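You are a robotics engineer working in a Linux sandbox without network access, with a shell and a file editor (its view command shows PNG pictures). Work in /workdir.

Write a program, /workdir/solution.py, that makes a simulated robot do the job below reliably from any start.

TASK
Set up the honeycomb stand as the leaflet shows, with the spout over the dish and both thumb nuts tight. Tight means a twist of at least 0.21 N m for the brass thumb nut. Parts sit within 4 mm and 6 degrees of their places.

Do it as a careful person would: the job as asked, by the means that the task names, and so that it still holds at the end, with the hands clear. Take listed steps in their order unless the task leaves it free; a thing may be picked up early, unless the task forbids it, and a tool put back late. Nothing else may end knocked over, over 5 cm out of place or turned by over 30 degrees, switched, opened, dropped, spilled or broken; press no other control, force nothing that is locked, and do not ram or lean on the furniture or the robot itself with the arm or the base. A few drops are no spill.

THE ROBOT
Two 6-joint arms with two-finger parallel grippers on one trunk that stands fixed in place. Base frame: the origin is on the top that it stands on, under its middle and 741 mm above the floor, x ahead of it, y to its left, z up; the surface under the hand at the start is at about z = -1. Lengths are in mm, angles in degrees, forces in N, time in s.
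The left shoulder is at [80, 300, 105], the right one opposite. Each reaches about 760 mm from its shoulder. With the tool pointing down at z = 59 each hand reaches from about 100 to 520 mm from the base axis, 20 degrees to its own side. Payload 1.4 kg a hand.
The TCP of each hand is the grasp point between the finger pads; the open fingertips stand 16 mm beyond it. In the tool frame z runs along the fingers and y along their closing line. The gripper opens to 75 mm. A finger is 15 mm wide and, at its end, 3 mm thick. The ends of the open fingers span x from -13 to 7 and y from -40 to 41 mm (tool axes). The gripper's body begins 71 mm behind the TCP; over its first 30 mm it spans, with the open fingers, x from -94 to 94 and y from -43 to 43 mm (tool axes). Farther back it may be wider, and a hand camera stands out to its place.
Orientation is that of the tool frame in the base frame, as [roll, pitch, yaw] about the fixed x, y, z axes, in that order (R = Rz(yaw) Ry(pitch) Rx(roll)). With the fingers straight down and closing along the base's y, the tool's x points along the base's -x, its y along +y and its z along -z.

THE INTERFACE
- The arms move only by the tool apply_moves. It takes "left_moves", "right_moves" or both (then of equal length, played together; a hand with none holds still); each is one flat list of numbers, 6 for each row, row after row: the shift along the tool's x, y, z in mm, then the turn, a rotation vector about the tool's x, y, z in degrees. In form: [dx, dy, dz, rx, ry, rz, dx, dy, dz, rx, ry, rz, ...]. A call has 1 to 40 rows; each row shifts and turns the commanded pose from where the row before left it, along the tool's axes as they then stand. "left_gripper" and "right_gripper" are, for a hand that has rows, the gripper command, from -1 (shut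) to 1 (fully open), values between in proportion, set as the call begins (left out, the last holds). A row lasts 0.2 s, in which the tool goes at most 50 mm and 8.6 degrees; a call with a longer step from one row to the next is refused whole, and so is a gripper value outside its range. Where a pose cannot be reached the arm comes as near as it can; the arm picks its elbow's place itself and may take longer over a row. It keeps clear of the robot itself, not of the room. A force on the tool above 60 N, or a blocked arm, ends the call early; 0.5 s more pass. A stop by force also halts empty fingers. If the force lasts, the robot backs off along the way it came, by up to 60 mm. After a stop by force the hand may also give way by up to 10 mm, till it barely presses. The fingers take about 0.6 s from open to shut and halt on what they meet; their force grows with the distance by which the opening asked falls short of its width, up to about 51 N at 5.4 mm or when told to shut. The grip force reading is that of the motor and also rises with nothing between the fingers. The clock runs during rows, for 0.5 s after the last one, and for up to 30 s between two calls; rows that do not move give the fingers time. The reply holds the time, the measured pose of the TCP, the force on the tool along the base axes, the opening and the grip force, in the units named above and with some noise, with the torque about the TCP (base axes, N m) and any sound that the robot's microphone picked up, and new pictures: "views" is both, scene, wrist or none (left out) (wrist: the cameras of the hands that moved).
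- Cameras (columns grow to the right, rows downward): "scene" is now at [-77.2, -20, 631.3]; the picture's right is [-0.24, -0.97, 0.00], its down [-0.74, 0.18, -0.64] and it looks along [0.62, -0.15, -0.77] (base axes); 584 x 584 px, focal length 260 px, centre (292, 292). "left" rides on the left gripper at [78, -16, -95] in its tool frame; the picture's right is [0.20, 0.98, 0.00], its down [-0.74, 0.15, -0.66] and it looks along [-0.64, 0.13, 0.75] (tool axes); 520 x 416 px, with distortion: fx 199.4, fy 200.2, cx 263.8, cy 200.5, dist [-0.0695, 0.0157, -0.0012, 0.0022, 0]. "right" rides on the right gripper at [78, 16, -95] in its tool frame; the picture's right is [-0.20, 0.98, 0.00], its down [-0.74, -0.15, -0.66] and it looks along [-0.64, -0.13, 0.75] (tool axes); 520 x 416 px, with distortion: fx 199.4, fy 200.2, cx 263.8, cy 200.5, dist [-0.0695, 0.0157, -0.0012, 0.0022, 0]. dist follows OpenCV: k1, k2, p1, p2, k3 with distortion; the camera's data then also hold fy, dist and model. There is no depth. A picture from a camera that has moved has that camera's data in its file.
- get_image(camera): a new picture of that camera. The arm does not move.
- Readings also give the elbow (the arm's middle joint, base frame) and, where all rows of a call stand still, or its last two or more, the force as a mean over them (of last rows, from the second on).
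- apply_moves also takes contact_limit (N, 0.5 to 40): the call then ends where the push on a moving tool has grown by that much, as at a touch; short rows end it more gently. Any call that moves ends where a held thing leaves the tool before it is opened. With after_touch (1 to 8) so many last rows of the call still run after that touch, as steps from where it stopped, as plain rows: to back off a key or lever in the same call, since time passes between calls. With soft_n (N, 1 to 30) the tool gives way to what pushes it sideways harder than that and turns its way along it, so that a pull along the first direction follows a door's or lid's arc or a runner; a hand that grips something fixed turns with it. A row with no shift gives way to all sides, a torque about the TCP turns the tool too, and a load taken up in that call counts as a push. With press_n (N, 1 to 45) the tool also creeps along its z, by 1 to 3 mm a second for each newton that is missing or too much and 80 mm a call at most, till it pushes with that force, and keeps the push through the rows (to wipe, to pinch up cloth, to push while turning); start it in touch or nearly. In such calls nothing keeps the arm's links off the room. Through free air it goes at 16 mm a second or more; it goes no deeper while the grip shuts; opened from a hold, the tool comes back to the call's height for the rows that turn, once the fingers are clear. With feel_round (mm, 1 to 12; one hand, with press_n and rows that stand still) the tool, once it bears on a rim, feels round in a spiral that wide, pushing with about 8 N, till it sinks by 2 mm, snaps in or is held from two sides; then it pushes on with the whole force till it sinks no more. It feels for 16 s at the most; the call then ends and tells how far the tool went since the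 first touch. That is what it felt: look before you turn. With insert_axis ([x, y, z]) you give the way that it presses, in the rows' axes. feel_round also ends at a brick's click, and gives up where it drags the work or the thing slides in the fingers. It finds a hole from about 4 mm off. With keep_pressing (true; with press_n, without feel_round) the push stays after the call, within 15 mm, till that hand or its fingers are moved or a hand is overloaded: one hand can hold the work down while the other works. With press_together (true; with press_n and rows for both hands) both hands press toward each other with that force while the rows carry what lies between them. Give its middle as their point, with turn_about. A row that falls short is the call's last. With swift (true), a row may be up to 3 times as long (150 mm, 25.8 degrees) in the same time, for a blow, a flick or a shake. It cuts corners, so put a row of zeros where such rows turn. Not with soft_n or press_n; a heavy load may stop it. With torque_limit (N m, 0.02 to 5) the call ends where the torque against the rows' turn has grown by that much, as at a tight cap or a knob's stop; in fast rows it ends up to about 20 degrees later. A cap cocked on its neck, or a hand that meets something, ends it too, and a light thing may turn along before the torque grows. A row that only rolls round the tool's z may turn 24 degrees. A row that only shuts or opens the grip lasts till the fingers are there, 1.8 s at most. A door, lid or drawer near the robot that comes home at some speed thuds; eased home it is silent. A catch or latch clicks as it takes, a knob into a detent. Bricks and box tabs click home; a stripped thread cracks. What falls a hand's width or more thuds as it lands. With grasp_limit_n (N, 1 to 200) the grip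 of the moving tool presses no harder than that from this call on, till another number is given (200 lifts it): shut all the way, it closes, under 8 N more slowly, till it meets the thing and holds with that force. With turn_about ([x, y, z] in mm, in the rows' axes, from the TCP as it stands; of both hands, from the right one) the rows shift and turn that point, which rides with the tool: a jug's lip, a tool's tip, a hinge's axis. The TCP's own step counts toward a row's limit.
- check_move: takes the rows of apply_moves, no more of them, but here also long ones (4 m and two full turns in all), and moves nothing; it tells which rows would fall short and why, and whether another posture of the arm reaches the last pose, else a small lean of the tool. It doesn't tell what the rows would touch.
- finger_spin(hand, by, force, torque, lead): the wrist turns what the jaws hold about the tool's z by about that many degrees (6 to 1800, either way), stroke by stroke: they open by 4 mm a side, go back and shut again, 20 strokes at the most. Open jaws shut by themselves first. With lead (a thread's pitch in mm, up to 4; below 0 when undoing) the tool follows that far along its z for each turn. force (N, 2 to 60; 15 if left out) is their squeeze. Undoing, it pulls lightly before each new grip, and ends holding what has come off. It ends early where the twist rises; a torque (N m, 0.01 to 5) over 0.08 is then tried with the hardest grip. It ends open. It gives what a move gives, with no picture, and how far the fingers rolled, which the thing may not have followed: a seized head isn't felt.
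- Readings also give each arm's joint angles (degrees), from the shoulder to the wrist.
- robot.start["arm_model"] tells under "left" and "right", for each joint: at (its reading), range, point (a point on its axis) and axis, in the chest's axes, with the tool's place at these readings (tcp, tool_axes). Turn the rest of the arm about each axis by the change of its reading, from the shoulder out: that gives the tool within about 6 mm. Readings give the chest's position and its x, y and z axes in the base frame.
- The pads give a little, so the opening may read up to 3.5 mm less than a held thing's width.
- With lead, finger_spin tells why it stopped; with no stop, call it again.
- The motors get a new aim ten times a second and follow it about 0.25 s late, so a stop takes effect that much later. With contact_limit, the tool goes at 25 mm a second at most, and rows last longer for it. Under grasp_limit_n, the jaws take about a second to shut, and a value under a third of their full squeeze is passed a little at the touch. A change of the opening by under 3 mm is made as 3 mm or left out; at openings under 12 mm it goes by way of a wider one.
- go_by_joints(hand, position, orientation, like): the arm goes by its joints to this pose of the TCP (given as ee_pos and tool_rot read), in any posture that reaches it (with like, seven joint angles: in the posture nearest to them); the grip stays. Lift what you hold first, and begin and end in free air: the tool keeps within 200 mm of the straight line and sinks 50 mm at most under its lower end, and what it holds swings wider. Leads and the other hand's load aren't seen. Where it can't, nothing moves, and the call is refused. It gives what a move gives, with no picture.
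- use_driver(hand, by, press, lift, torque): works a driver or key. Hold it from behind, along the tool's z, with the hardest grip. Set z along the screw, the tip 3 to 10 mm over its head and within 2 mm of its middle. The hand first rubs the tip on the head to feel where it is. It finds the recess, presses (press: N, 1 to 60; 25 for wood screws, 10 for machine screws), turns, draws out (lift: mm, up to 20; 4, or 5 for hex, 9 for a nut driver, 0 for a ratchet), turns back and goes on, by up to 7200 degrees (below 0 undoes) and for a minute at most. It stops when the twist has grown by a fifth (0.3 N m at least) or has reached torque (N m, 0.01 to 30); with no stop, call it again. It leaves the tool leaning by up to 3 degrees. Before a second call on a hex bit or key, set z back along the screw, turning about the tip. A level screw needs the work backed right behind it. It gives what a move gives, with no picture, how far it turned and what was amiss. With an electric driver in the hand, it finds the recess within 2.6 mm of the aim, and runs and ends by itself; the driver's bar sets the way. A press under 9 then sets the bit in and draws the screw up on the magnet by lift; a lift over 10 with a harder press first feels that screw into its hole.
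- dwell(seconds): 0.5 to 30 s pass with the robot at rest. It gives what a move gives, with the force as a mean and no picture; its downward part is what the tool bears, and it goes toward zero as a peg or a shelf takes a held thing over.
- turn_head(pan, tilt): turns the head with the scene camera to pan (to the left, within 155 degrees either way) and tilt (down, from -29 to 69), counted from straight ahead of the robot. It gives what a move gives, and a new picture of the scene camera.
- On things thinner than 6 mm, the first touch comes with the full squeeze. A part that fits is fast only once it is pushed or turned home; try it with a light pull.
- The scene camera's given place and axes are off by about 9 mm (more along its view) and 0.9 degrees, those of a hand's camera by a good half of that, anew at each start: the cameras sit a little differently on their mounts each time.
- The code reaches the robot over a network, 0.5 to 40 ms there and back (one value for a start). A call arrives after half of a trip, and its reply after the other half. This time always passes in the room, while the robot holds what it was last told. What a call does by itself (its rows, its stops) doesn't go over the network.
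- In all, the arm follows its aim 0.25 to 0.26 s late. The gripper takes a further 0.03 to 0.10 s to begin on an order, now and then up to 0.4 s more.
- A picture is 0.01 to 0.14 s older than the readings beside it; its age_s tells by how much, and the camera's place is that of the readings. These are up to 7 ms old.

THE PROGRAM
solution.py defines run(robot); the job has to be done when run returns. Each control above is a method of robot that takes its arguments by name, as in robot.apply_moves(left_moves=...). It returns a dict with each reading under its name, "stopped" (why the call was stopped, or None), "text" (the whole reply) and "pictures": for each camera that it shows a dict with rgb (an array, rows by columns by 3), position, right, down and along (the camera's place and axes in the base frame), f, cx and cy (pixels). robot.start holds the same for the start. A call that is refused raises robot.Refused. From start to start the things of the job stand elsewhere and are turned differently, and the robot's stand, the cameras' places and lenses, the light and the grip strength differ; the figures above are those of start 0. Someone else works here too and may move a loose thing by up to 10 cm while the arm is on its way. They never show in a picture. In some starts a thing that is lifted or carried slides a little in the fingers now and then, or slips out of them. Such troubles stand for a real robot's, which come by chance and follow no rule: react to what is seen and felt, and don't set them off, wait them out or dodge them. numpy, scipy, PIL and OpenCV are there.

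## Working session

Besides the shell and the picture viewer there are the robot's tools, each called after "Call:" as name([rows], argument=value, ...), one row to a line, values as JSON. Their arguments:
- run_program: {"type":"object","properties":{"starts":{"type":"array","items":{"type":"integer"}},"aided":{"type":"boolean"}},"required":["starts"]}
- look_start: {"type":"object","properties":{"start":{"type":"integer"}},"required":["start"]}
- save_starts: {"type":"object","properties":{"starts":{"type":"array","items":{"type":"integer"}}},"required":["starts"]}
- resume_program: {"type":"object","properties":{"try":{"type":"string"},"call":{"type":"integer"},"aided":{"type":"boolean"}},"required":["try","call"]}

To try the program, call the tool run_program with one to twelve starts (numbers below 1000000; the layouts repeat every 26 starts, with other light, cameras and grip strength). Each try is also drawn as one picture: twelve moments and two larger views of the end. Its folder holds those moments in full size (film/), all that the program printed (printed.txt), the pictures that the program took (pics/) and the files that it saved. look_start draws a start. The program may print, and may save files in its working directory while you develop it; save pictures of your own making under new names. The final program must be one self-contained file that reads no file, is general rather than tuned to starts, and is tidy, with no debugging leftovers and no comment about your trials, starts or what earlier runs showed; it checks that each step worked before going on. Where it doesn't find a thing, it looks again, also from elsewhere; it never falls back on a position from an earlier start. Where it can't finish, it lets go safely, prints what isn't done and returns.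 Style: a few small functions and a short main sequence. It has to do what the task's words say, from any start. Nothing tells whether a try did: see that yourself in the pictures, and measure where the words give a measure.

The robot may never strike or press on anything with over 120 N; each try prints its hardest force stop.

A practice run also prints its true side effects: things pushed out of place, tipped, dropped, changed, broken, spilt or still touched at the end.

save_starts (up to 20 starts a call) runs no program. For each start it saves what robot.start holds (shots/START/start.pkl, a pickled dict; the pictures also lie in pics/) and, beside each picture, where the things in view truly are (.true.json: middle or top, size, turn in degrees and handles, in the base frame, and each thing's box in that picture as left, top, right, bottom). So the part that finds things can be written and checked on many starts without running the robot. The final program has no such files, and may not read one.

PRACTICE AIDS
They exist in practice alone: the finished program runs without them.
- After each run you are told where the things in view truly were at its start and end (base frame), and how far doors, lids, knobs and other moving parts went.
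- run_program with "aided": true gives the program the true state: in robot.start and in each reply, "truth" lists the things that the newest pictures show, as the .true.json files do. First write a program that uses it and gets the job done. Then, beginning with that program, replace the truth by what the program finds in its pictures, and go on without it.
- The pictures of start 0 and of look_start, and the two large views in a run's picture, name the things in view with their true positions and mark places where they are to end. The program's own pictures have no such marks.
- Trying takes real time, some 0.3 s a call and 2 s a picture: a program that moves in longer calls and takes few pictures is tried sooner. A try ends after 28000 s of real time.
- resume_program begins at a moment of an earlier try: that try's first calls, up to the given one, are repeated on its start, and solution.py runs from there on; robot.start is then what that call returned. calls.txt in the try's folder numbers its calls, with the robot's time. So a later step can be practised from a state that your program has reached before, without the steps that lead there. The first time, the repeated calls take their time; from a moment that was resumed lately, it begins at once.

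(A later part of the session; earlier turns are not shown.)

```bash
cd /workdir && sed -n 1010,1440p solution.py
```

```text
    def explore(self):
        """Calibrates arms and cameras, and finds everything on the table."""
        self.rise()
        groups = [[Thing(shape) for shape in group] for group in GROUPS]
        self.survey(self.look_round(), groups, [u for arm in self.arms for u in (arm.foot, arm.offsets, arm.mount)] + [self.head])
        self.ground = np.array([thing.middle() * (1, 1, 0) for thing in self.things if not thing.missing])

    def find_missing(self):
        """Looks round for what is missing, and again from elsewhere. A doubtful match is left to the closer look before the grasp."""
        views = []
        for thing in self.things:
            thing.missed_at = thing.missed_at + [thing.middle()] * int(thing.missing)
        for share in (0, 0.35, 0.7):
            missing = [thing for thing in self.things if thing.missing]
            if any(thing.on for thing in missing):
                missing = list(dict.fromkeys(self.all(BASE) + missing))
            if missing:
                for arm in self.arms:
                    park(arm)
                views += self.look_round(share)
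                self.survey(views, [missing])
        for thing in self.things:
            thing.missing = False


# ---------------------------------------------------------------- planning

BACK, LIFT = 45, 35
SQUARE, SKEWED = [np.eye(4)], [pose(aside * Y, slant * X) for aside in (-6, 0, 6) for slant in (-28, -14, 0, 14, 28)]


def gaps(centres, radii, placed, spheres):
    """How far spheres are from the table, placed shapes and other spheres, up to 50."""
    points, gap = centres.reshape(-1, 3), np.minimum(centres[..., 2], radii + 50).ravel()
    groups = np.array_split(spheres, len(spheres) // 16 + 1)
    middles = [apply(T, shape.centre) for T, shape in placed] + [group[:, :3].mean(0) for group in groups]
    apart = cdist(middles, points)
    for (T, shape), far in zip(placed, apart):
        near = np.flatnonzero(far - shape.radius < gap)
        if len(near):
            gap[near] = np.minimum(gap[near], box_gaps(points[near], T @ shape.solids, shape.halves))
    for group, middle, far in zip(groups, middles[len(placed):], apart[len(placed):]):
        near = np.flatnonzero(far - (norm(group[:, :3] - middle) + group[:, 3]).max() < gap)
        gap[near] = np.minimum(gap[near], (cdist(group[:, :3], points[near]) - group[:, 3:]).min(0))
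    return gap.reshape(centres.shape[:-1]) - radii


def arm_gaps(centres, radii, placed, spheres):
    """Like gaps, for an arm's spheres. The hand also keeps off its own upper arm, though at need it may come close."""
    gap = gaps(centres, radii, placed, np.vstack([POLE + (0, 0, 0, 14), *spheres]))
    hand = slice(-sum(map(len, LIMBS.values())))
    for k in range(-len(LIMBS[1]) - 2, 0):
        apart = norm(centres[:, hand] - centres[:, k, None]) - radii[hand] - radii[k]
        gap[:, hand] = np.minimum(gap[:, hand], np.maximum(apart - 8, 0.3 * apart + 5))
    return gap[:, :-1]


def route(arm, goal, opening):
    """Joint angles between which the arm can go straight to the goal, clear of everything."""
    placed, others, ends = arm.room.placed(), [arm.other.body(load=arm.other.load)], np.array([arm.goal, goal])

    def clearance(q):
        return arm_gaps(*arm.spheres(q, opening, arm.load), placed, others)

    def farthest(a, b):
        """How far the way from a to b is free. Near its two ends, the route may be as tight as they are."""
        steps = np.linspace(a, b, int(norm((b - a) * LEVERS) / 12) + 2)[1:]
        for q in np.array_split(steps, len(steps) // 12 + 1):
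            needed = (tight + (margin / 80) ** 2 * np.maximum(cdist(q * LEVERS, ends * LEVERS) + 4 * margin - 120, 0)[..., None]).min(1)
            free = (clearance(q) > np.minimum(needed, margin)).all(1) & (arm.leeway(q, opening) > spare)
            if not free.all():
                return np.vstack([a, q])[free.argmin()]
            a = q[-1]
        return b

    def grow(tree, target):
        way = tree[norm(([way[-1] for way in tree] - target) * LEVERS).argmin()]
        tree.append(way + [farthest(way[-1], target)])
        return tree[-1][-1]

    def shorten(way):
        nodes, short = [q for a, b in zip(way, way[1:]) for q in np.linspace(a, b, 4)[1:]], way[:1]
        while nodes:
            k = next((k for k in reversed(range(len(nodes))) if farthest(short[-1], nodes[k]) is nodes[k]), 0)
            nodes, short = nodes[k + 1:], short + [nodes[k]]
        return short

    tight, spare = np.minimum(clearance(ends), 0.8 * clearance(ends)) - 1, min(2, *arm.leeway(ends, opening)) - 0.1
    trees, margin = ([[ends[0]]], [[goal]]), 30
    for attempt in range(3000):
        spread = RNG.uniform(5, 70) * RNG.normal((0, -0.4, -0.3, 0, 0, 0), 4 / LEVERS)
        target = ends[0] + np.clip(RNG.uniform(-0.4, 1.4), 0, 1) * (goal - ends[0]) + spread
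        if attempt % 6 in (1, 2):
            target = arm.solve(shifted(Z, RNG.uniform(0, 10) ** 2) @ arm.frames(ends[attempt % 2])[6] @ shifted(Z, -RNG.uniform(0, 11) ** 2))
        node = grow(trees[attempt % 2], np.clip(target, *(RANGE.T + arm.offsets.value + [[2], [-2]])) if attempt else goal)
        if grow(trees[1 - attempt % 2], node) is node:
            return shorten(shorten(trees[1][-1] + trees[0][-1][-2::-1])[::-1])
        margin = max(0.9988 * margin, 7)
    raise NoWay("no free path")


@functools.cache
def grasps(shape):
    """Tool poses in a part's frame that leave the hand clear of it, their widths, and what speaks against them."""
    found = []
    for (centre, across, width), flip, shallow in itertools.product(shape.pinches, BOTH, (0, 1)):
        turn = Rotation.align_vectors([flip * np.array(across)], [Y])[0].as_rotvec(degrees=True)
        G = pose(centre, turn) @ turned(Y, np.arange(0, 360, 5 if shape is NUT else 10)) @ shifted(Z, -10 * shallow)
        for hand in SIDE:
            centres, radii = hand_spheres(hand, width + 10)
            gap = box_gaps(apply(G, centres).reshape(-1, 3), shape.solids, shape.halves).reshape(len(G), len(radii)) - radii
            G = G[(gap > np.where(centres[:, 2] < -65, 8, 0)).all(1)]
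        found += [(T, width, 0.6 * shallow) for T in G]
    return [np.array(column) for column in zip(*found)]


class Station:
    """A pose in which a part is taken or let go, the poses it is held in beside that, and the cost of using it."""

    def __init__(self, kind, T, lift, cost=0, swing=0, skew=np.eye(4)):
        self.kind, self.T, self.cost, self.skew = kind, T, cost, skew
        self.grace = 1.5 if kind == "start" else 0.5  # what was planned for a later grip must still pass when it is due
        self.held = shifted(Z, np.linspace(0, lift, int(lift / 30) + 1 + (lift > 0))) @ T
        if swing:
            self.held = np.vstack([T @ turned(Z, [swing, swing / 2]), self.held])


def headroom(room, thing):
    """How far a thing has to be lifted to come free."""
    heights = np.arange(LIFT, 170, 15)
    points = apply(shifted(Z, heights) @ thing.pose(), thing.shape.points)
    return heights[(gaps(points, np.zeros(points.shape[1]), room.placed(thing), POLE).min(1) > 12).argmax()]


def free_spots(room, thing, margin=35):
    """Poses in which a thing can stand on the known part of the table, clear of the other things. Tight ones come last."""
    shape, placed = thing.shape, room.placed(thing)
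    spots = RNG.dirichlet(np.full(len(room.ground), 0.12), 8000) @ room.ground
    poses = pose(spots, np.outer(RNG.uniform(0, 360, len(spots)), Z)) @ shape.rests[0]
    around = apply(poses, shape.points[::3]) * (1, 1, 0) + 60 * Z
    raised = [(shifted(Z, 54) @ T, other) for T, other in placed]
    clear = gaps(around, np.zeros(around.shape[1]), raised, POLE).min(1)
    return poses[np.argsort(-np.minimum(clear, 35), kind="stable")[:min(np.sum(clear > margin), 150)]]


def waystations(room, thing):
    """Spots on the table for a new grip, and poses in the air for a hand-over. A nut is stood on its rim instead."""
    shape, spots = thing.shape, free_spots(room, thing)
    stations = [Station("table", T, LIFT, 3 + shape.centre[2] / 12) for T in spots]
    if shape is NUT:
        return stations + [Station("table", shape.grounded(T @ turned(X, tip)), LIFT, 6 + abs(tip - 93) / 6)
                           for T in spots for tip in (80, 90, 105)]
    turns = np.vstack([Rotation.random(170, RNG).as_rotvec(degrees=True), np.outer(RNG.uniform(0, 360, 80), Z)])
    aloft = pose(RNG.uniform((220, -130, 150), (480, 130, 430), (250, 3)), turns) @ pose(-shape.centre)
    return stations + [Station("air", T, 0, 3 + 200 / shape.radius) for T in aloft]


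class Plan:
    """Finds the cheapest chain of grasps that takes a part to one of its goals."""

    def __init__(self, room, thing, goals, between):
        self.room, self.thing, self.goals, self.between = room, thing, goals, between
        self.G, self.widths, self.flaws = grasps(thing.shape)
        if thing.on in room.arms:
            self.G = np.vstack([self.G, [inv(thing.local())]])
            self.widths, self.flaws = np.r_[self.widths, thing.on.opening], np.r_[self.flaws, 0]
        self.costs, self.checked = {}, set()
        self.hands = [hand_spheres(hand, np.minimum(self.widths + 24, 75)) for hand in SIDE]
        marks = apply(self.G, [(0, 0, 0), (-40, 0, -60), (-44, 0, -130), (80, 0, -105)])
        sizes = (20, 58, 50, 40)
        apart = np.min([np.float32(cdist(marks[:, i], marks[:, j])) - sizes[i] - sizes[j] for i in range(4) for j in range(4)], 0)
        apart[-1] += 15 * (thing.on in room.arms)
        self.clash = apart < 0

    def rough(self, station):
        """Cost of each arm and grasp at a station, judged by reach, height and balance alone."""
        if station not in self.costs:
            tools, shape = station.T @ self.G @ station.skew, self.thing.shape
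            spare, worry = np.stack([(arm.leeway(q), arm.worry(q)) for arm in self.room.arms for q in [arm.solve(tools)]], 1)
            low = tools[:, 2, 3] + [((centres @ tools[:, 2, :3, None])[..., 0] - radii).min(1) for centres, radii in self.hands]
            torque = shape.weight * norm((tools[:, :3, 3] - apply(station.T, shape.centre))[:, :2])
            possible = (spare > 2 - station.grace) & (low > 0.5 - station.grace)
            self.costs[station] = np.where(possible, worry + (torque / 100) ** 2 + self.flaws, np.inf)
        return self.costs[station]

    def postures(self, station, a, g):
        """An arm's leeway, its spheres and the gaps they should keep, while it uses grasps at a station."""
        arm, G = self.room.arms[a], self.G[g][:, None] @ station.skew
        tools = np.concatenate([station.held @ G, station.T @ G @ shifted(Z, [-BACK / 3, -BACK * 2 / 3])], 1)
        opening = np.minimum(self.widths[g] + (12 if station.kind == "goal" else 24), 75)
        q = arm.solve(tools)
        centres, radii = arm.spheres(q.reshape(-1, 6), opening.repeat(q.shape[1]))
        wanted = 1.5 + 0.07 * np.maximum(norm(centres - tools[..., :3, 3].reshape(-1, 1, 3)) - 20, 0)
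        return arm.leeway(q, opening[:, None]).min(1), centres, radii, wanted

    def check(self, station, a, g, partner=()):
        """Adds what the way in and out and the surroundings cost, and gives the sum of that."""
        g = [k for k in g if (station, a, k, *partner) not in self.checked]
        if not g:
            return 0
        self.checked.update((station, a, k, *partner) for k in g)
        spare, centres, radii, wanted = self.postures(station, a, g)
        other = self.room.arms[1 - a]
        others = [other.body(other.berth, 75)]
        others += [other.body(other.solve(station.T @ self.G[h]), min(self.widths[h] + 24, 75)) for h in partner]
        gap = arm_gaps(centres, radii, self.room.placed(self.thing), others)
        clear = ((gap + station.grace) / wanted[:, :-1]).reshape(len(g), -1).min(1)
        extra = np.where((spare > 0) & (clear > 0), 5 * np.exp(-np.abs(spare) / 2) + 8 * np.exp(-2.5 * np.abs(clear)), np.inf)
        self.costs[station][a, g] += extra
        return extra.sum()

    def exact(self, station):
        for a, costs in enumerate(self.rough(station)):
            self.check(station, a, np.flatnonzero(costs < np.inf))
        return self.costs[station]

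    def extend(self, value, chains):
        """Allows one more change of grip. Gives, for each arm and grasp, the cost still to come and its chain."""
        better, longer = value.copy(), dict(chains)
        for station in self.between:
            costs = self.rough(station)
            onward = costs + value + station.cost
            for a in (0, 1):
                b = 1 - a if station.kind == "air" else onward.min(1).argmin()
                old, new = np.flatnonzero(costs[a] + onward[b].min() < better[a]), np.flatnonzero(onward[b] < np.inf)
                if len(old):
                    totals = np.where(self.clash[old][:, new] & (station.kind == "air"), np.inf, costs[a, old, None] + onward[b, new])
                    for g, total, h in zip(old, totals.min(1), new[totals.argmin(1)]):
                        if total < better[a, g]:
                            better[a, g], longer[a, g] = total, [(station, b, h)] + chains[b, h]
        return better, longer

    def chain(self, skews):
        """The stations in turn, each with the arm and the grasp that hold the part from there on."""
        thing, lift = self.thing, headroom(self.room, self.thing)
        ways = thing.shape.ways if thing.shape in (NUT, FRAME) else SQUARE
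        starts = [Station("start", thing.pose() @ way, lift, norm(twist(skew)) / 4, skew=skew) for way in ways for skew in skews]
        if thing.on in self.room.arms:
            firsts = np.full((1, 2, len(self.G)), np.inf)
            firsts[0, self.room.arms.index(thing.on), -1] = 0
        else:
            firsts = np.array([self.exact(start) + start.cost for start in starts])
        first, last = firsts.min(0), np.array([self.exact(goal) + goal.cost for goal in self.goals])
        direct = {(a, g): [(self.goals[k], a, g)] for (a, g), k in np.ndenumerate(last.argmin(0))}
        best, total = None, np.inf
        for patience in np.linspace(1.5, 20, 200):
            value, chains = last.min(0), direct
            for changes in (1, 2, 3):
                if (first + value).min() > first.min() + last.min() + 4 * changes:
                    value, chains = self.extend(value, chains)
            a, g = np.unravel_index((first + value).argmin(), value.shape)
            cost, chain = (first + value)[a, g], [(starts[firsts[:, a, g].argmin()], a, g)] + chains[a, g]
            if total <= cost + patience:
                break
            for (_, a, g), (station, b, h) in zip(chain, chain[1:-1]):
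                cost += self.check(station, a, [g], (h,) * (station.kind == "air"))
                cost += self.check(station, b, [h], (g,) * (station.kind == "air"))
            if cost < total:
                best, total = chain, cost
        if not best:
            raise NoWay("no way to grasp it and bring it there")
        return [(station, self.room.arms[a], self.G[g], self.widths[g]) for station, a, g in best]


# ---------------------------------------------------------------- handling

def in_hand(shape, slide=4):
    """How far off a held part may be: it may slide and swivel between the pads, but hardly tip, least of all a post."""
    return (slide, 0.5, slide, 0.45, 4, 0.4) if shape is POST else (slide, 0.8, slide, 1.2, 4, 1.8)


def travel(arm, goal, opening=None):
    """Moves the arm through free air, and sets the fingers on the way."""
    ways = [route(arm, goal, max(opening or 0, arm.opening)) for _ in range(3 if arm.load else 1)]
    way = min(ways, key=lambda w: norm(np.diff(w, axis=0) * LEVERS).sum())
    path = np.vstack([ramp(a, b, 28 if arm.load else 40) for a, b in zip(way, way[1:])])
    path += np.outer(np.linspace(1, 0, len(path)), arm.trim)
    arm.trim, arm.slack = np.zeros(6), Unknown(*2.5 * SLACK)
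    if opening:
        arm.play(path[:len(path) // 2 + 1])
        path = path[len(path) // 2:]
    arm.play(path, opening)
    if arm.load:
        arm.weigh()


def park(arm):
    if not np.allclose(arm.goal, arm.berth):
        travel(arm, arm.berth)


def watch(arm, points, views=(), avoid=()):
    """Takes a picture of the points from close by, and from another side than the given views."""
    room, target, q = arm.room, points.mean(0), RNG.uniform(*RANGE.T, (80000, 6))
    C = np.vstack([arm.frames(part)[:, 6] @ MOUNT[arm.hand] for part in np.split(q, 20)])
    ahead, away, far = C[:, :3, 2], unit(C[:, :3, 3] - target), norm(C[:, :3, 3] - target)
    merit = (arm.leeway(q) > 4) * (norm(ahead + away) < 0.55) * (far > 110 + 0.6 * norm(points - target).max())
    merit = merit * np.clip(0.4 + 2 * away[:, 2], 0, 1) / (far + 0.04 * norm((q - arm.goal) * LEVERS))
    for view in views:
        merit *= 0.15 + norm(np.cross(away, unit(view.chain()[0][:3, 3] - target)))
    best = np.argsort(-merit)[:np.count_nonzero(merit)]
    if len(best):
        others = [arm.other.body(load=arm.other.load), *avoid]
        best = best[arm_gaps(*arm.spheres(q[best], arm.opening), room.placed(), others).min(1) > 28][:50]
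    solids, spheres = [(t.pose(), t.shape) for t in room.things], np.c_[arm.other.spheres(arm.other.goal, arm.other.opening)]
    for k in best:
        sight = points - C[k, :3, 3]
        reach = free_length(C[k, :3, 3], unit(sight), solids, np.vstack([spheres, np.c_[arm.spheres(q[k], arm.opening)] + (0, 0, 0, 4)]))
        merit[k] *= np.mean((reach > norm(sight) - 1) & (unit(sight) @ ahead[k] > 0.7))
    for k in best[np.argsort(-merit[best])[:3]]:
        with contextlib.suppress(NoWay):
            travel(arm, q[k])
            return room.look(arm)
    return []


def grip(arm, width, force=200, spare=4):
    arm.send([arm.aim], 0, grasp_limit_n=force)
    if arm.opening > width + 0.5:
        arm.send([arm.aim] * 2)
    if not max(width - 6, EMPTY) < arm.opening < width + spare:
        raise Trouble("the fingers did not get hold of it")


def release(arm, by=14):
    """Takes the strain out of the arm where it stands, and opens the fingers."""
    with contextlib.suppress(Trouble):
        arm.send(np.linspace(arm.aim, arm.read, 3)[1:])
    arm.goal, arm.trim = arm.stance.joints(), -arm.slack.value
    if arm.load:
        arm.load.put(arm.load.pose())
    arm.send([arm.aim], arm.opening + by)


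def back_off(arm):
    path = arm.solve(arm.pose() @ shifted(Z, np.linspace(0, -BACK * 2 / 3, 6)))
    arm.play(path[np.minimum.accumulate(arm.leeway(path)) > min(arm.leeway(path[0]), 0) - 3])


def sweep(arm, tools):
    """The room that an arm and its load will need at some tool poses."""
    return [arm.body(q, 75, arm.load) for q in arm.solve(np.array(tools))]


def take(arm, thing, G, width, skew=np.eye(4)):
    """Takes a thing from where it lies or from the other hand. Met askew, it squares up as it is lifted."""
    room, giver, opening = arm.room, thing.on, min(width + 24, 75)
    backs = arm.solve(thing.pose() @ G @ skew @ shifted(Z, np.linspace(-BACK, -BACK / 2, 6)))
    travel(arm, backs[np.minimum(arm.leeway(backs, opening), 2).argmax()], opening)
    room.confirm(room.look(*room.arms) if giver else room.look(arm), thing if giver else lying(thing, 3, 3))
    for back in (22, 8, 0):
        arm.anchor()
        arm.glide(thing.pose() @ G @ skew @ shifted(Z, -back))
    thing.missing = not giver
    grip(arm, width, spare=4 + abs(twist(skew)[3]))
    thing.put(inv(G), arm, in_hand(thing.shape))
    thing.missing = False
    held = shifted(Z, 0 if giver else headroom(room, thing)) @ arm.pose()
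    arm.glide(held, 6)
    if giver:
        release(giver)
        back_off(giver)
    arm.weigh()
    arm.glide(held, 6)
    with contextlib.suppress(Trouble):
        room.confirm(room.look(arm), thing)


def put_down(thing, T):
    arm, room = thing.on, thing.on.room
    tools = shifted(Z, (LIFT, 0)) @ T @ inv(thing.local())
    travel(arm, arm.solve(tools[0]))
    views = room.look(arm)
    room.refit(views + watch(arm.other, apply(thing.pose(), thing.shape.points), views, sweep(arm, tools)), thing)
    for height in (15, 5, -4):
        arm.anchor()
        arm.glide(shifted(Z, height) @ T @ inv(thing.local()), 4)
    release(arm)
    thing.put(thing.shape.settled(T))
    back_off(arm)
    room.confirm(room.look(*room.arms), lying(thing, 4, 4))


def fingerholds(arm, thing, spots, avoid, pulls=(0 * Z,)):
    """Tool poses that set the fingertips on spots of a thing, and how far they keep from all else and from the given spheres."""
    leans, turns = RNG.uniform(-1, 1, spots.shape) * (50, 50, 0), RNG.uniform(0, 360, len(spots))
    tools = pose(spots, leans) @ turned(Z, turns) @ pose(16 * Z, 180 * X)
    tools, spare = tools[arm.leeway(arm.solve(tools)) > 5], 25
    for shift, opening, touched in [(LIFT * Z, arm.opening, None)] + [(pull, 12, thing) for pull in pulls]:
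        q = arm.solve(pose(shift) @ tools)
        gap = arm_gaps(*arm.spheres(q, opening), arm.room.placed(touched), [np.vstack(avoid) + (0, 0, 0, 20)])
        spare = np.minimum(spare, gap.min(1) * (arm.leeway(q, opening) > 4))
    return tools, spare


def draw_out(room, thing):
    """Sets the shut fingertips on a low thing, and draws it a little way into the open and toward the middle of the table."""
    points, placed = apply(thing.pose(), thing.shape.points), room.placed(thing)
    pulls = np.linspace(0, 45 * turned(Z, np.arange(0, 360, 15))[:, :3, 0], 4, axis=1)
    way = points + pulls[:, 1:, None] + 8 * Z
    free, roomy = (gaps(way + rise * Z, np.zeros(len(points)), placed, POLE).min(2) for rise in (0, 50))
    pull = pulls[np.argmax(20 * np.minimum(free.min(1), 4) + roomy[:, -1] - norm(thing.middle() + pulls[:, -1] - 330 * X) / 8)]
    spots, holds = np.tile((*thing.middle()[:2], points[:, 2].max()), (4000, 1)), []
    for arm in room.arms:
        travel(arm, arm.berth, 2)
        tools, spare = fingerholds(arm, thing, spots, [arm.other.body(arm.other.berth)], pull)
        holds += [(min(gap, 12) - 5 * T[2, 2], arm, pose(-thing.middle()) @ T) for T, gap in zip(tools, spare) if gap > 3]
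    if holds:
        arm, T = best_of(holds)
        travel(arm, arm.solve(pose(thing.middle() + LIFT * Z) @ T))
        room.confirm(room.look(arm), lying(thing, 3, 3))
        thing.missing = True
        for height in (15, 5):
            arm.anchor()
            arm.glide(pose(thing.middle() + height * Z) @ T, 5)
        for shift, push in ((pull[0], 3), (pull[-1], 3), (pull[-1] + LIFT * Z, 0)):
            arm.glide(pose(thing.middle() + shift) @ T, 3, push=push)


def plan(room, thing, goals, between):
    """A chain of grasps to one of the goals. Failing that, it tries more waystations, a farther berth, and a skewed grasp."""
    for parking, skews in ((room.parking, SQUARE), (room.parking, SQUARE), (FAR_BACK, SQUARE), (FAR_BACK, SKEWED)):
        room.parking = parking
        with contextlib.suppress(NoWay):
            return Plan(room, thing, goals, between).chain(skews)
        between += waystations(room, thing) + waystations(room, thing)
    return []


def bring(room, thing, goals):
```

```bash
cd /workdir && sed -n 1440,1870p solution.py
```

```text
def bring(room, thing, goals):
    """Gets the thing into a hand that can take it to one of the goals, and gives that goal."""
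    if not goals:
        raise NoWay("no room to put it down")
    between = waystations(room, thing)
    for _ in range(8):
        chain = plan(room, thing, goals, between)
        if not chain:
            if not thing.on and thing.middle()[2] < 50:
                draw_out(room, thing)
            raise NoWay("no way to grasp it and bring it there")
        (start, arm, G, width), (station, taker, H, breadth), *_ = chain
        park(arm.other)
        if thing.on is not arm:
            thing.put(start.T)
            take(arm, thing, G, width, start.skew)
        elif station in goals:
            return station
        elif station.kind == "table":
            put_down(thing, station.T)
        else:
            travel(arm, arm.solve(station.T @ G))
            take(taker, thing, H, breadth)
    raise Trouble("it does not come to lie right in the fingers")


def let_go(arm, margin):
    """Puts down what the hand carries, or else opens it and backs it off from whatever it is close to."""
    room, thing = arm.room, arm.load
    centres, radii = arm.spheres(np.array([arm.goal] * 2), np.array([arm.opening, 75]))
    if thing:
        spots = [Station("table", shifted(Z, drop) @ T, LIFT, drop / 2)
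                 for T, drop in zip(free_spots(room, thing, margin), 15 * (0, 0, 8, 20))]
        put_down(thing, bring(room, thing, spots).T)
    elif arm_gaps(centres, radii, room.placed(), [arm.other.body(load=arm.other.load)]).min() < 15:
        release(arm)
        back_off(arm)


def withdraw(room, keep=False, margin=35):
    """Frees the hands and parks the arms, but for one that may keep what it carries."""
    for arm in room.arms:
        if arm.load and arm.opening < EMPTY:
            arm.load.missing = True
            arm.load.put(NOWHERE)
    keep = keep and not any(thing.missing for thing in room.things)
    arms = [arm for arm in room.arms if not arm.load] + [arm for arm in room.arms if arm.load and not keep]
    for arm in arms:
        with contextlib.suppress(Trouble):
            let_go(arm, margin)
    for arm in 3 * arms:
        with contextlib.suppress(Trouble):
            park(arm)


def persist(room, step, part):
    """Carries out a step, starting afresh after each mishap."""
    room.parking = PARKED
    for attempt in range(14):
        try:
            room.find_missing()
            return step(room, part)
        except Trouble as trouble:
            print(f"{part.shape.name}: {trouble}")
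            room.busy.mishaps.append(room.busy.goal)
            withdraw(room, keep=attempt % 2 == 0)
    raise Trouble("too many mishaps")


# ---------------------------------------------------------------- assembling

HOVER, SEAT, SOCKETS = 12, pose((-4, 0, 202)), pose([(110, 29, 9), (-110, 29, 9)], [180 * Z, 0 * Z])
CATCH, THREAD = 30, 2160  # a nut's turn till it has caught, and till it is down on the bar; the pitch is 1 mm
TIGHT, FIRM = 0.26, 0.42  # N m: the 0.21 asked plus the reading's noise, and the twist aimed at
PRESS = 6  # N, to hold the stand down


class Place:
    """Where a part belongs on another, how far it slides down to get there, and the spots that have to mate."""

    def __init__(self, shape, on, T, depth, marks, drops=(0,)):
        self.shape, self.on, self.T, self.depth, self.marks, self.drops = shape, on, T, depth, apply(T, marks), drops
        self.thing, self.tight = None, False

    def middle(self):
        return apply(self.on.pose() @ self.T, self.shape.centre)

    def goals(self):
        """For each way the part can go in: its station, its final pose, and how far it has to slide by itself."""
        return {Station("goal", self.on.pose() @ self.T @ shifted(Z, drop) @ way, self.depth + HOVER - drop, drop / 3,
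                        -CATCH * (self.shape is NUT)): (self.T @ way, drop) for way in self.shape.ways for drop in self.drops}


def around(r, z, *spots):
    return [(x + r * c, y + r * s, z) for x, y in spots or [(0, 0)] for c, s in circle(1)]


def leaflet(room):
    """The places of the parts, in the leaflet's order."""
    base, drops = room.all(BASE)[0], (0, 10, 20, 35, 50)
    return [Place(DISH, base, pose((0, -42, 27.5)), 7, around(32, 8)),
            *[Place(POST, base, T, 19, around(26, 22)) for T in SOCKETS],
            Place(GUTTER, base, pose((0, 8, 75)), 138, around(8, 128, (104, 21), (-104, 21)), drops),
            Place(FRAME, base, pose((0, 29, 97)), 116, around(8, 106, (104, 0), (-104, 0)), drops),
            Place(BAR, base, pose((0, 29, 199)), 19, around(5, 18, (114, 0), (-114, 0)), (0, 5, 12)),
            *[Place(NUT, post, SEAT @ shifted(Z, THREAD / 360), 1, around(5, 1) + around(16, 24)) for post in room.all(POST)]]


class Fitting:
    """A held part over its place, watched by both hands."""

    def __init__(self, room, place):
        goals = place.goals()
        self.home, self.drop = goals[bring(room, place.thing, list(goals))]
        self.room, self.place, self.thing, self.arm, self.aside = room, place, place.thing, place.thing.on, (0, 0)

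    def tool(self, height, turn=0):
        return self.place.on.pose() @ pose((*self.aside, height)) @ self.home @ turned(Z, turn) @ inv(self.thing.local())

    def miss(self):
        """How far the mating spots of the part are from where they end."""
        spots = self.place.marks - self.place.depth * Z
        return apply(inv(self.place.on.pose()) @ self.thing.pose() @ inv(self.home), spots) - spots

    def height(self):
        return self.miss()[:, 2].mean()

    def measure(self, anew):
        """Finds how the part lies in the fingers and where the stand is; anew, the other hand picks new viewpoints."""
        room, arm, place = self.room, self.arm, self.place
        views = room.look(arm) if anew else room.look(*room.arms)
        avoid = sweep(arm, [self.tool(height, turn) for height in np.arange(0, place.depth, 35)
                            for turn in {0, -CATCH * (place.shape is NUT)}])
        whole, marks = apply(self.thing.pose(), place.shape.points), apply(place.on.pose(), place.marks)
        for points in (whole, marks, marks) * anew:
            views += watch(arm.other, points, views, avoid)
        base, *parts = room.stand()
        room.confirm(views, lying(base, 3, 1), *parts)
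        room.confirm(views, self.thing, base, *parts)

    def settle(self, height):
        """Brings the part to rest over its place, and tells whether it got there. If not, it may have slid far in the fingers."""
        for _ in range(6):
            self.arm.anchor()
            self.arm.glide(self.tool(height), 3)
            astray = norm((self.miss() - (*self.aside, height)) * (1, 1, 0.25)).max()
            if astray < 0.9:
                break
        self.thing.error.spread[:] = in_hand(self.thing.shape, 4 if astray < 3.5 else 12)
        return astray < 3.5

    def wiggle(self):
        """Presses on the part, harder each time, and turns it to and fro. Tells whether it sank."""
        height, angle = self.height(), 250 / norm(np.ptp(self.place.marks, axis=0))
        for effort in (0.6, 1):
            turns = effort * angle * np.array([0, 0.6, 0, -0.6, 0, 1, 0, -1, 0])
            self.arm.play(self.arm.solve(self.tool(height - 5 * effort, turns)), push=3 * effort)
            if self.height() < height - 2.5:
                return True
        return False

    def slide_in(self, attempt):
        """Lowers the part till it is held up. Tells whether it is then seen to be far enough in."""
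        depth, aim, wiggles = self.place.depth, np.inf, 2
        if not self.settle(depth + 4):
            return False
        while aim > self.drop - 4:
            aim = max(self.height() - 11, self.drop - 4)
            self.arm.glide(self.tool(aim), 3.5)
            if self.height() < max(aim, self.drop) + 4:
                self.arm.anchor(0.4)
            elif wiggles and self.wiggle():
                wiggles -= 1
            else:
                break
        enough = min(self.drop + min(depth / 2, 12 + 8 * attempt), depth - 2.5)
        if self.height() < enough:
            self.measure(False)
        return self.height() < enough + 1

    def catch_thread(self):
        """Presses the nut on the stud and turns it. Tells whether it then withstands a light pull."""
        arm = self.arm
        if not self.settle(3.5):
            return False
        for turn in (0, -CATCH):
            arm.glide(self.tool(-1, turn), 2, push=2.5)
        low = self.height()
        arm.glide(self.tool(10, -CATCH), 2)
        return self.height() < max(low + 4, 7)

    def insert(self, attempt):
        """Tells whether the part went in, and else draws it out. One that is stuck after a mishap stays, or the stand would come along."""
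        arm, depth, screwed = self.arm, self.place.depth, self.place.shape is NUT
        try:
            if self.catch_thread() if screwed else self.slide_in(attempt):
                return True
            arm.glide(self.tool(depth + HOVER), 5)
            return False
        except Trouble:
            with contextlib.suppress(Trouble):
                arm.glide(self.tool(depth + HOVER), 5)
            if arm.opening < EMPTY or self.height() > (7 if screwed else depth - 2):
                raise
            return True

    def join(self):
        """Tries to get the part in, each time a little farther from where the hole is seen, and lets go of it."""
        arm, place, pinch = self.arm, self.place, inv(self.thing.local())[:3, 3]
        travel(arm, arm.solve(self.tool(place.depth + HOVER)))
        for attempt in range(9):
            self.measure(attempt % 3 == 0)
            if norm(apply(self.thing.local(), pinch)) > 15:
                raise Trouble("it slid in the fingers")
            self.aside = apply(turned(Z, 137.5 * attempt), X * attempt ** 0.5)[:2]
            if self.insert(attempt):
                release(arm)
                self.thing.put(self.home, place.on, (0.3, 0.25) if place.shape in (POST, NUT) else (1, 0.6))
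                return back_off(arm)
        raise Trouble("it does not go in")


def nut_grip(nut, lean, turns):
    """Tool poses that pinch a nut with the very fingertips, clear of the bar."""
    slant = pose(4 * np.sin(np.radians(lean)) * X, (180 - lean) * Y)
    return pose(nut.middle() + 3.8 * Z) @ turned(Z, turns) @ slant @ pose((-1.5, 0, -11.5))


def longest_stroke(room, nut):
    """The arm, its lean, and the first and last bearing of the longest turn that it can give the nut."""
    turns, strokes = np.arange(720, 0, -2.5), []
    for arm, lean in itertools.product(room.arms, range(-60, 76, 5)):
        q = arm.solve(shifted(Z, -3) @ nut_grip(nut, lean, turns))
        centres, radii = arm.spheres(q, 46)
        spare = arm_gaps(centres, radii, room.placed(nut), [arm.other.body(arm.other.berth)])
        free = (arm.leeway(q) > 2.5) & (spare > 0.06 * norm(centres - nut.middle())[:, :-1]).all(1)
        stretch = turns[max(np.split(np.arange(len(turns)), np.flatnonzero(~free)), key=len)[1:]]
        if len(stretch) > 6:
            half = min(np.ptp(stretch), 125) / 2
            strokes.append((half - abs(lean) / 100, arm, lean, stretch.mean() + half, stretch.mean() - half))
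    if not strokes:
        raise Trouble("no hand can turn it")
    return best_of(strokes)


def steady(arm, nut, avoid):
    """Sets the fingertips on the base, to keep the stand from turning along with the nut. Gives the posture, if there is one."""
    base = arm.room.all(BASE)[0]
    tools, spare = fingerholds(arm, base, apply(base.pose(), RNG.uniform((-138, -67, 28), (138, 67, 28), (12000, 3))), avoid)
    merit = spare + norm(tools[:, :2, 3] - nut.middle()[:2]) / 12 - 10 * tools[:, 2, 2]
    for T in [tools[k] for k in np.argsort(-merit) if spare[k] > 10][:2]:
        with contextlib.suppress(NoWay):
            travel(arm, arm.solve(shifted(Z, LIFT) @ T), 12)
            arm.glide(T, 5)
            arm.play([arm.goal] * 3, push=PRESS)
            if abs(arm.pose()[2, 3] - T[2, 3]) > 10:
                raise Trouble("the hand does not rest on the base")
            return [arm.goal]
    return []


def spin(arm, path, force):
    """Grips the nut and turns it. Tells whether it got stiff."""
    grip(arm, 28, force, spare=1)
    try:
        arm.play(path, torque_limit=(TIGHT + FIRM) / 2)
    except Trouble as stop:
        if "torque" not in str(stop):
            raise
        return True
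    return False


def cinch(arm, path, easing):
    """Grips the nut and turns it in small steps, reading the twist at rest against that of the open hand. Tells whether it
    got tight. Each step under load eases the twist that is wanted, since the stand may be turning along."""
    def step(q):
        arm.play([q] * 3)
        return arm.torque[2]

    friction, twists, wanted = np.median([step(q) for q in path[1:4]]), [0] * 4, FIRM
    grip(arm, 28, spare=1)
    for q in path[4:]:
        twists.append(step(q) - friction)
        borne = np.median(twists[-5:])
        wanted -= easing * (borne > TIGHT)
        if borne > max(wanted, TIGHT):
            print(f"thumb nut: tight at {borne:.2f} N m")
            return True
    return False


def tighten(room, place):
    """Screws the nut down stroke by stroke. Once it gets stiff or ought to be down, it is cinched and its twist is measured."""
    nut = place.thing
    arm, lean, first, last = longest_stroke(room, nut)

    def arc(a, b, step, lift=0):
        return arm.solve(shifted(Z, lift) @ nut_grip(nut, lean, np.linspace(a, b, int(abs(b - a) / step) + 2)))

    park(arm.other)
    travel(arm, arm.solve(nut_grip(nut, lean, (first + last) / 2) @ shifted(Z, -20)), 46)
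    hold = steady(arm.other, nut, [arm.body(q, 46) for q in (arm.goal, *arc(first, last, 15))])
    views, bearing, down = room.look(arm), first, False
    arm.play(arc((first + last) / 2, first, 5, 6))
    room.confirm(views + room.look(arm), nut, *[thing for thing in room.stand() if thing is not nut])
    for _ in range(int(1.5 * THREAD / (first - last)) + 4):
        if hold:
            arm.other.play(hold, push=PRESS)
        arm.trim = -arm.slack.value
        arm.play(arc(bearing, first, 7.8, 3))
        arm.anchor()
        arm.play(arc(first, first, 1))
        left, begun = 360 * (nut.local() - SEAT)[2, 3], arm.pose()
        if down:
            place.tight, down = cinch(arm, arc(first, max(last, first - 85), 2), 0.005 if hold else 0.015), False
        else:
            step, force = (3, 200) if left < first - last + 400 else (7.8, 20)
            down = spin(arm, arc(first, last, step), force) or left < 1
        turn = twist(arm.pose() @ inv(begun))[5]
        arm.send([arm.aim], 46)
        bearing = first + turn
        nut.put(SEAT if place.tight else shifted(Z, max(turn, -left) / 360) @ nut.local(), nut.on)
        if place.tight:
            return leave_stand(arm, hold)
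    raise Trouble("it does not get tight")


def leave_stand(arm, steadied):
    """Takes the hands off the stand. Unless it was steadied, it is found anew, as it may have turned along with the nut."""
    room = arm.room
    back_off(arm)
    if steadied:
        arm.other.glide(shifted(Z, LIFT) @ arm.other.pose(), 5)
    else:
        withdraw(room)
        room.survey(room.look_round(), [room.all(BASE)])


def inspect(room, place):
    """Checks that a part sits in its place, from more sides if in doubt. The gutter may droop till the frame is on it."""
    thing, views = place.thing, room.look(*room.arms)
    home, spread = thing.local(), thing.error.spread
    for arm in (None, *room.arms):
        if arm:
            views += watch(arm, apply(thing.pose(), thing.shape.points), views[2:])
        quality = room.refit(views, thing.doubt(2, 2, 4, 2, 2, 2), *[t for t in room.stand() if t is not thing])
        seen, shift = thing.pose(), thing.middle() - apply(place.on.pose() @ home, thing.shape.centre)
        tilt = norm(thing.error.value[3:5 + bool(thing.shape.period)])
        thing.put(home, place.on, spread)
        if quality > 0.65 and norm(shift) < 4.5 and tilt < (8 if thing.shape is GUTTER else 5):
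            return
    if thing.shape is not NUT:
        thing.put(seen)
    thing.missing = quality <= 0.55
    raise Trouble("it does not sit right")


def find_groove(room, post):
    """Looks at a post's top from close by, to tell which side its groove is on. Gives how clearly a stud shows, and the pose."""
    views = []
    for arm in sorted(2 * room.arms, key=lambda a: abs(norm(a.seat[:3, 3] - post.middle()) - 380)):
        if len(views) < 2 + fallen(post):
            park(arm.other)
            views += watch(arm, apply(post.pose(), POST_TOP.edges[:, :3]), views)
    room.confirm(views, lying(post, 3, 3))
    ways = post.pose() @ turned(Z, (0, 180))
    post.put(max(ways, key=lambda T: fit(views, [Thing(POST_TOP, T)], room.things, rounds=[0])[0]))
    stud = Thing(STUD, post.pose())
    strengths = edge_terms(views, [stud], room.things, [stud.error], 0)[2][:, 0]
    return strengths.sum() / (len(strengths) + 5), post.pose()


def fallen(thing):
    return thing.pose()[2, 2] < 0.7


def find_top(room, post):
    """Of a fallen post, either end may be the top."""
    first = find_groove(room, post)
    if fallen(post):
        post.put(post.pose() @ pose(192 * Z, 180 * X))
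        post.put(*best_of([first, find_groove(room, post)]))


def make_way(room, thing):
    """If the posts will bar the way to a part once they stand, moves it to where both hands can get at it."""
    later, base = copy.copy(room), room.all(BASE)[0]
    later.things = [t for t in room.things if t.shape is not POST] + [Thing(POST, base.pose() @ T) for T in SOCKETS]
    cost, start = Plan(later, thing, [], []).exact, Station("start", thing.pose(), LIFT)
    if thing.on or cost(start).min() > Plan(room, thing, [], []).exact(start).min() + 8:
        later.things += room.all(POST)
        spots = [Station("table", T, LIFT) for T in free_spots(later, thing)]
        for spot in spots:
            spot.cost = np.minimum(cost(spot).min(1), 20).sum()
        put_down(thing, bring(room, thing, spots).T)


def install(room, place):
    """Gets a part to sit in its place."""
    if not place.thing or place.thing.on is not place.on:
        free = [thing for thing in room.all(place.shape) if thing not in room.stand()]
        place.thing = min(free, key=lambda thing: (not thing.on, norm(thing.middle() - place.middle())))
        if place.shape is POST and not place.thing.on:
            find_top(room, place.thing)
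        Fitting(room, place).join()
    if place.shape is NUT and not place.tight:
        tighten(room, place)
    inspect(room, place)


def run(robot):
    room, left = Room(robot), None
    try:
        room.explore()
        for thing in room.all(GUTTER, FRAME, BAR, NUT):
            with contextlib.suppress(Trouble):
                persist(room, make_way, thing)
        left = leaflet(room)
        while left:
            persist(room, install, left[0])
            left.pop(0)
    except Trouble as trouble:
        print(f"Not done ({trouble}):", ", ".join(place.shape.name for place in left) if left else "all of it")
    withdraw(room, margin=10)
```

```bash
cd /workdir && cat dev/pp.py dev/pl.py; ls runs/057_start354/pics | sed -n '1,6p'; cat runs/057_start354/pics/$(ls runs/057_start354/pics | grep json | sed -n 200p) | head -c 700; echo; grep -v "apply_moves$" runs/057_start354/calls.txt | head -60
```

```text
import sys,glob,cv2,numpy as np,os
run,a,b=sys.argv[1],int(sys.argv[2]),int(sys.argv[3]); sc=float(sys.argv[4]) if len(sys.argv)>4 else .75; only=sys.argv[5] if len(sys.argv)>5 else ''
fs=sorted([f for f in glob.glob(f'runs/{run}/pics/*{only}.png') if a<=int(os.path.basename(f).split('_')[0])<=b],key=lambda f:int(os.path.basename(f).split('_')[0]))
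ims=[]
for f in fs:
    im=cv2.imread(f); im=cv2.resize(im,None,fx=sc*(416/584 if 'scene' in f and not only else 1),fy=sc*(416/584 if 'scene' in f and not only else 1),interpolation=cv2.INTER_AREA); cv2.putText(im,os.path.basename(f)[:-4],(4,16),0,.6,(0,255,255),2); ims.append(im)
h,w=max(i.shape[0] for i in ims),max(i.shape[1] for i in ims); cols=min(len(ims),1600//w); M=np.zeros((h*-(-len(ims)//cols),w*cols,3),np.uint8)
for k,i in enumerate(ims): M[k//cols*h:k//cols*h+i.shape[0],k%cols*w:k%cols*w+i.shape[1]]=i
cv2.imwrite('tmp/v.png',M); print(len(ims))
import sys,glob,cv2,numpy as np,os
run,sc=sys.argv[1],float(sys.argv[2]); ims=[]
for n in sys.argv[3:]:
  for f in sorted(glob.glob(f'runs/{run}/pics/{int(n):03d}_*.png')):
    im=cv2.imread(f); k=sc*(416/584 if 'scene' in f else 1); im=cv2.resize(im,None,fx=k,fy=k,interpolation=cv2.INTER_AREA); cv2.putText(im,os.path.basename(f)[:-4],(4,16),0,.6,(0,255,255),2); ims.append(im)
h,w=max(i.shape[0] for i in ims),max(i.shape[1] for i in ims); cols=min(len(ims),1600//w); M=np.zeros((h*-(-len(ims)//cols),w*cols,3),np.uint8)
for k,i in enumerate(ims): M[k//cols*h:k//cols*h+i.shape[0],k%cols*w:k%cols*w+i.shape[1]]=i
cv2.imwrite('tmp/v.png',M); print(len(ims))
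000_left.json
000_left.png
000_right.json
000_right.png
000_scene.json
000_scene.png
{"position": [274.1, -183.1, 306.5], "right": [-0.9218, 0.2646, -0.2833], "down": [-0.1999, 0.3017, 0.9322], "along": [0.3323, 0.9159, -0.2252], "f": 199.4, "cx": 263.8, "cy": 200.5, "fy": 200.2, "dist": [-0.0695, 0.0157, -0.0012, 0.0022, 0], "model": "radial", "age_s": 0.017}
5 20.7 s turn_head
30 91.9 s turn_head
55 163.4 s turn_head
576 1581.8 s turn_head
601 1650.7 s turn_head
626 1720.2 s turn_head
641 1808.8 s turn_head
667 1885.3 s turn_head
693 1961.9 s turn_head
709 2054.7 s turn_head
735 2131.0 s turn_head
761 2207.6 s turn_head
776 2288.9 s turn_head
802 2365.2 s turn_head
828 2441.9 s turn_head
843 2528.6 s turn_head
869 2605.0 s turn_head
895 2681.8 s turn_head
910 2770.8 s turn_head
936 2847.1 s turn_head
962 2923.7 s turn_head
977 3019.0 s turn_head
1003 3095.4 s turn_head
1029 3172.1 s turn_head
1044 3263.5 s turn_head
1070 3339.7 s turn_head
1096 3416.4 s turn_head
```

```bash
cd /workdir && sed -n '430,580p' runs/057_start354/calls.txt | awk '{printf "%s:%s ", $1,$2} END{print ""}'; ls runs/057_start354/pics | grep png | awk -F_ '$1>=430 && $1<=600' | tr '\n' ' '; ls runs/057_start354/film
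```

```text
430:1184.0 431:1188.7 432:1189.5 433:1191.5 434:1192.6 435:1193.5 436:1194.4 437:1195.3 438:1196.2 439:1197.5 440:1199.3 441:1200.2 442:1200.9 443:1231.9 444:1232.8 445:1234.7 446:1240.7 447:1245.2 448:1253.3 449:1254.0 450:1260.1 451:1265.4 452:1266.1 453:1268.6 454:1269.7 455:1270.8 456:1271.8 457:1273.1 458:1274.8 459:1275.5 460:1283.3 461:1288.6 462:1289.5 463:1290.5 464:1291.2 465:1292.3 466:1293.2 467:1294.1 468:1295.1 469:1296.8 470:1297.5 471:1298.2 472:1305.6 473:1311.1 474:1315.9 475:1320.2 476:1321.0 477:1323.2 478:1324.1 479:1325.0 480:1326.1 481:1326.8 482:1327.8 483:1329.1 484:1330.8 485:1331.5 486:1332.2 487:1339.1 488:1344.4 489:1345.3 490:1351.0 491:1356.5 492:1357.2 493:1359.3 494:1360.2 495:1361.1 496:1362.5 497:1363.5 498:1364.4 499:1365.7 500:1367.4 501:1368.1 502:1368.8 503:1378.5 504:1384.7 505:1390.4 506:1395.2 507:1399.9 508:1400.6 509:1402.6 510:1403.7 511:1404.6 512:1405.7 513:1406.7 514:1407.6 515:1409.3 516:1411.0 517:1411.8 518:1412.5 519:1419.2 520:1423.2 521:1427.8 522:1432.4 523:1433.1 524:1435.2 525:1436.1 526:1436.8 527:1437.7 528:1438.7 529:1439.6 530:1441.4 531:1443.1 532:1443.8 533:1444.5 534:1453.0 535:1460.5 536:1467.4 537:1472.0 538:1476.5 539:1477.2 540:1479.3 541:1480.2 542:1481.1 543:1482.0 544:1483.2 545:1484.1 546:1485.0 547:1486.7 548:1487.4 549:1488.1 550:1494.8 551:1500.9 552:1506.0 553:1510.8 554:1511.5 555:1516.7 556:1517.4 557:1520.0 558:1520.7 559:1525.2 560:1525.9 561:1530.0 562:1530.7 563:1531.6 564:1533.2 565:1534.9 566:1535.6 567:1542.1 568:1547.4 569:1548.1 570:1556.0 571:1556.7 572:1564.2 573:1569.7 574:1575.1 575:1580.5 576:1581.8 577:1585.9 578:1586.6 579:1591.9 580:1592.7 
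431_left.png 433_left.png 435_left.png 445_left.png 445_right.png 454_left.png 454_right.png 462_right.png 464_left.png 466_left.png 468_left.png 476_left.png 476_right.png 485_left.png 485_right.png 495_left.png 503_left.png 506_right.png 513_left.png 513_right.png 518_left.png 525_left.png 531_left.png 531_right.png 541_right.png 547_left.png 547_right.png 557_left.png 564_left.png 564_right.png 574_right.png 579_left.png 579_right.png 589_left.png 596_left.png 596_right.png 00_0s.png
01_77s.png
02_241s.png
03_488s.png
04_947s.png
05_1311s.png
06_1885s.png
07_2365s.png
08_2682s.png
09_2924s.png
10_3264s.png
11_3501s.png
```

```bash
cd /workdir && ls runs/057_start354/pics | grep scene.png | tr '\n' ' '; echo; ls runs/057_start354/pics | grep png | awk -F_ '$1>=600 && $1<=760' | tr '\n' ' '
```

```text
000_scene.png 007_scene.png 043_scene.png 076_scene.png 1020_scene.png 1035_scene.png 1061_scene.png 1087_scene.png 1102_scene.png 1128_scene.png 1154_scene.png 634_scene.png 659_scene.png 684_scene.png 699_scene.png 725_scene.png 751_scene.png 767_scene.png 793_scene.png 819_scene.png 834_scene.png 860_scene.png 886_scene.png 901_scene.png 927_scene.png 953_scene.png 968_scene.png 994_scene.png 
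606_right.png 611_right.png 613_left.png 615_left.png 617_left.png 623_left.png 623_right.png 627_left.png 629_right.png 634_scene.png 636_left.png 638_left.png 640_left.png 642_left.png 644_left.png 647_left.png 649_left.png 651_left.png 654_left.png 656_left.png 658_left.png 659_scene.png 661_right.png 663_right.png 665_right.png 667_right.png 669_right.png 672_right.png 674_right.png 676_right.png 679_right.png 681_right.png 683_right.png 684_scene.png 691_left.png 699_scene.png 702_left.png 704_left.png 706_left.png 708_left.png 710_left.png 713_left.png 715_left.png 717_left.png 720_left.png 722_left.png 724_left.png 725_scene.png 728_right.png 730_right.png 732_right.png 734_right.png 736_right.png 739_right.png 741_right.png 743_right.png 746_right.png 748_right.png 750_right.png 751_scene.png 758_left.png 
```

```bash
cd /workdir && python dev/pp.py 057_start354 579 634 0.76
```

```text
15
```

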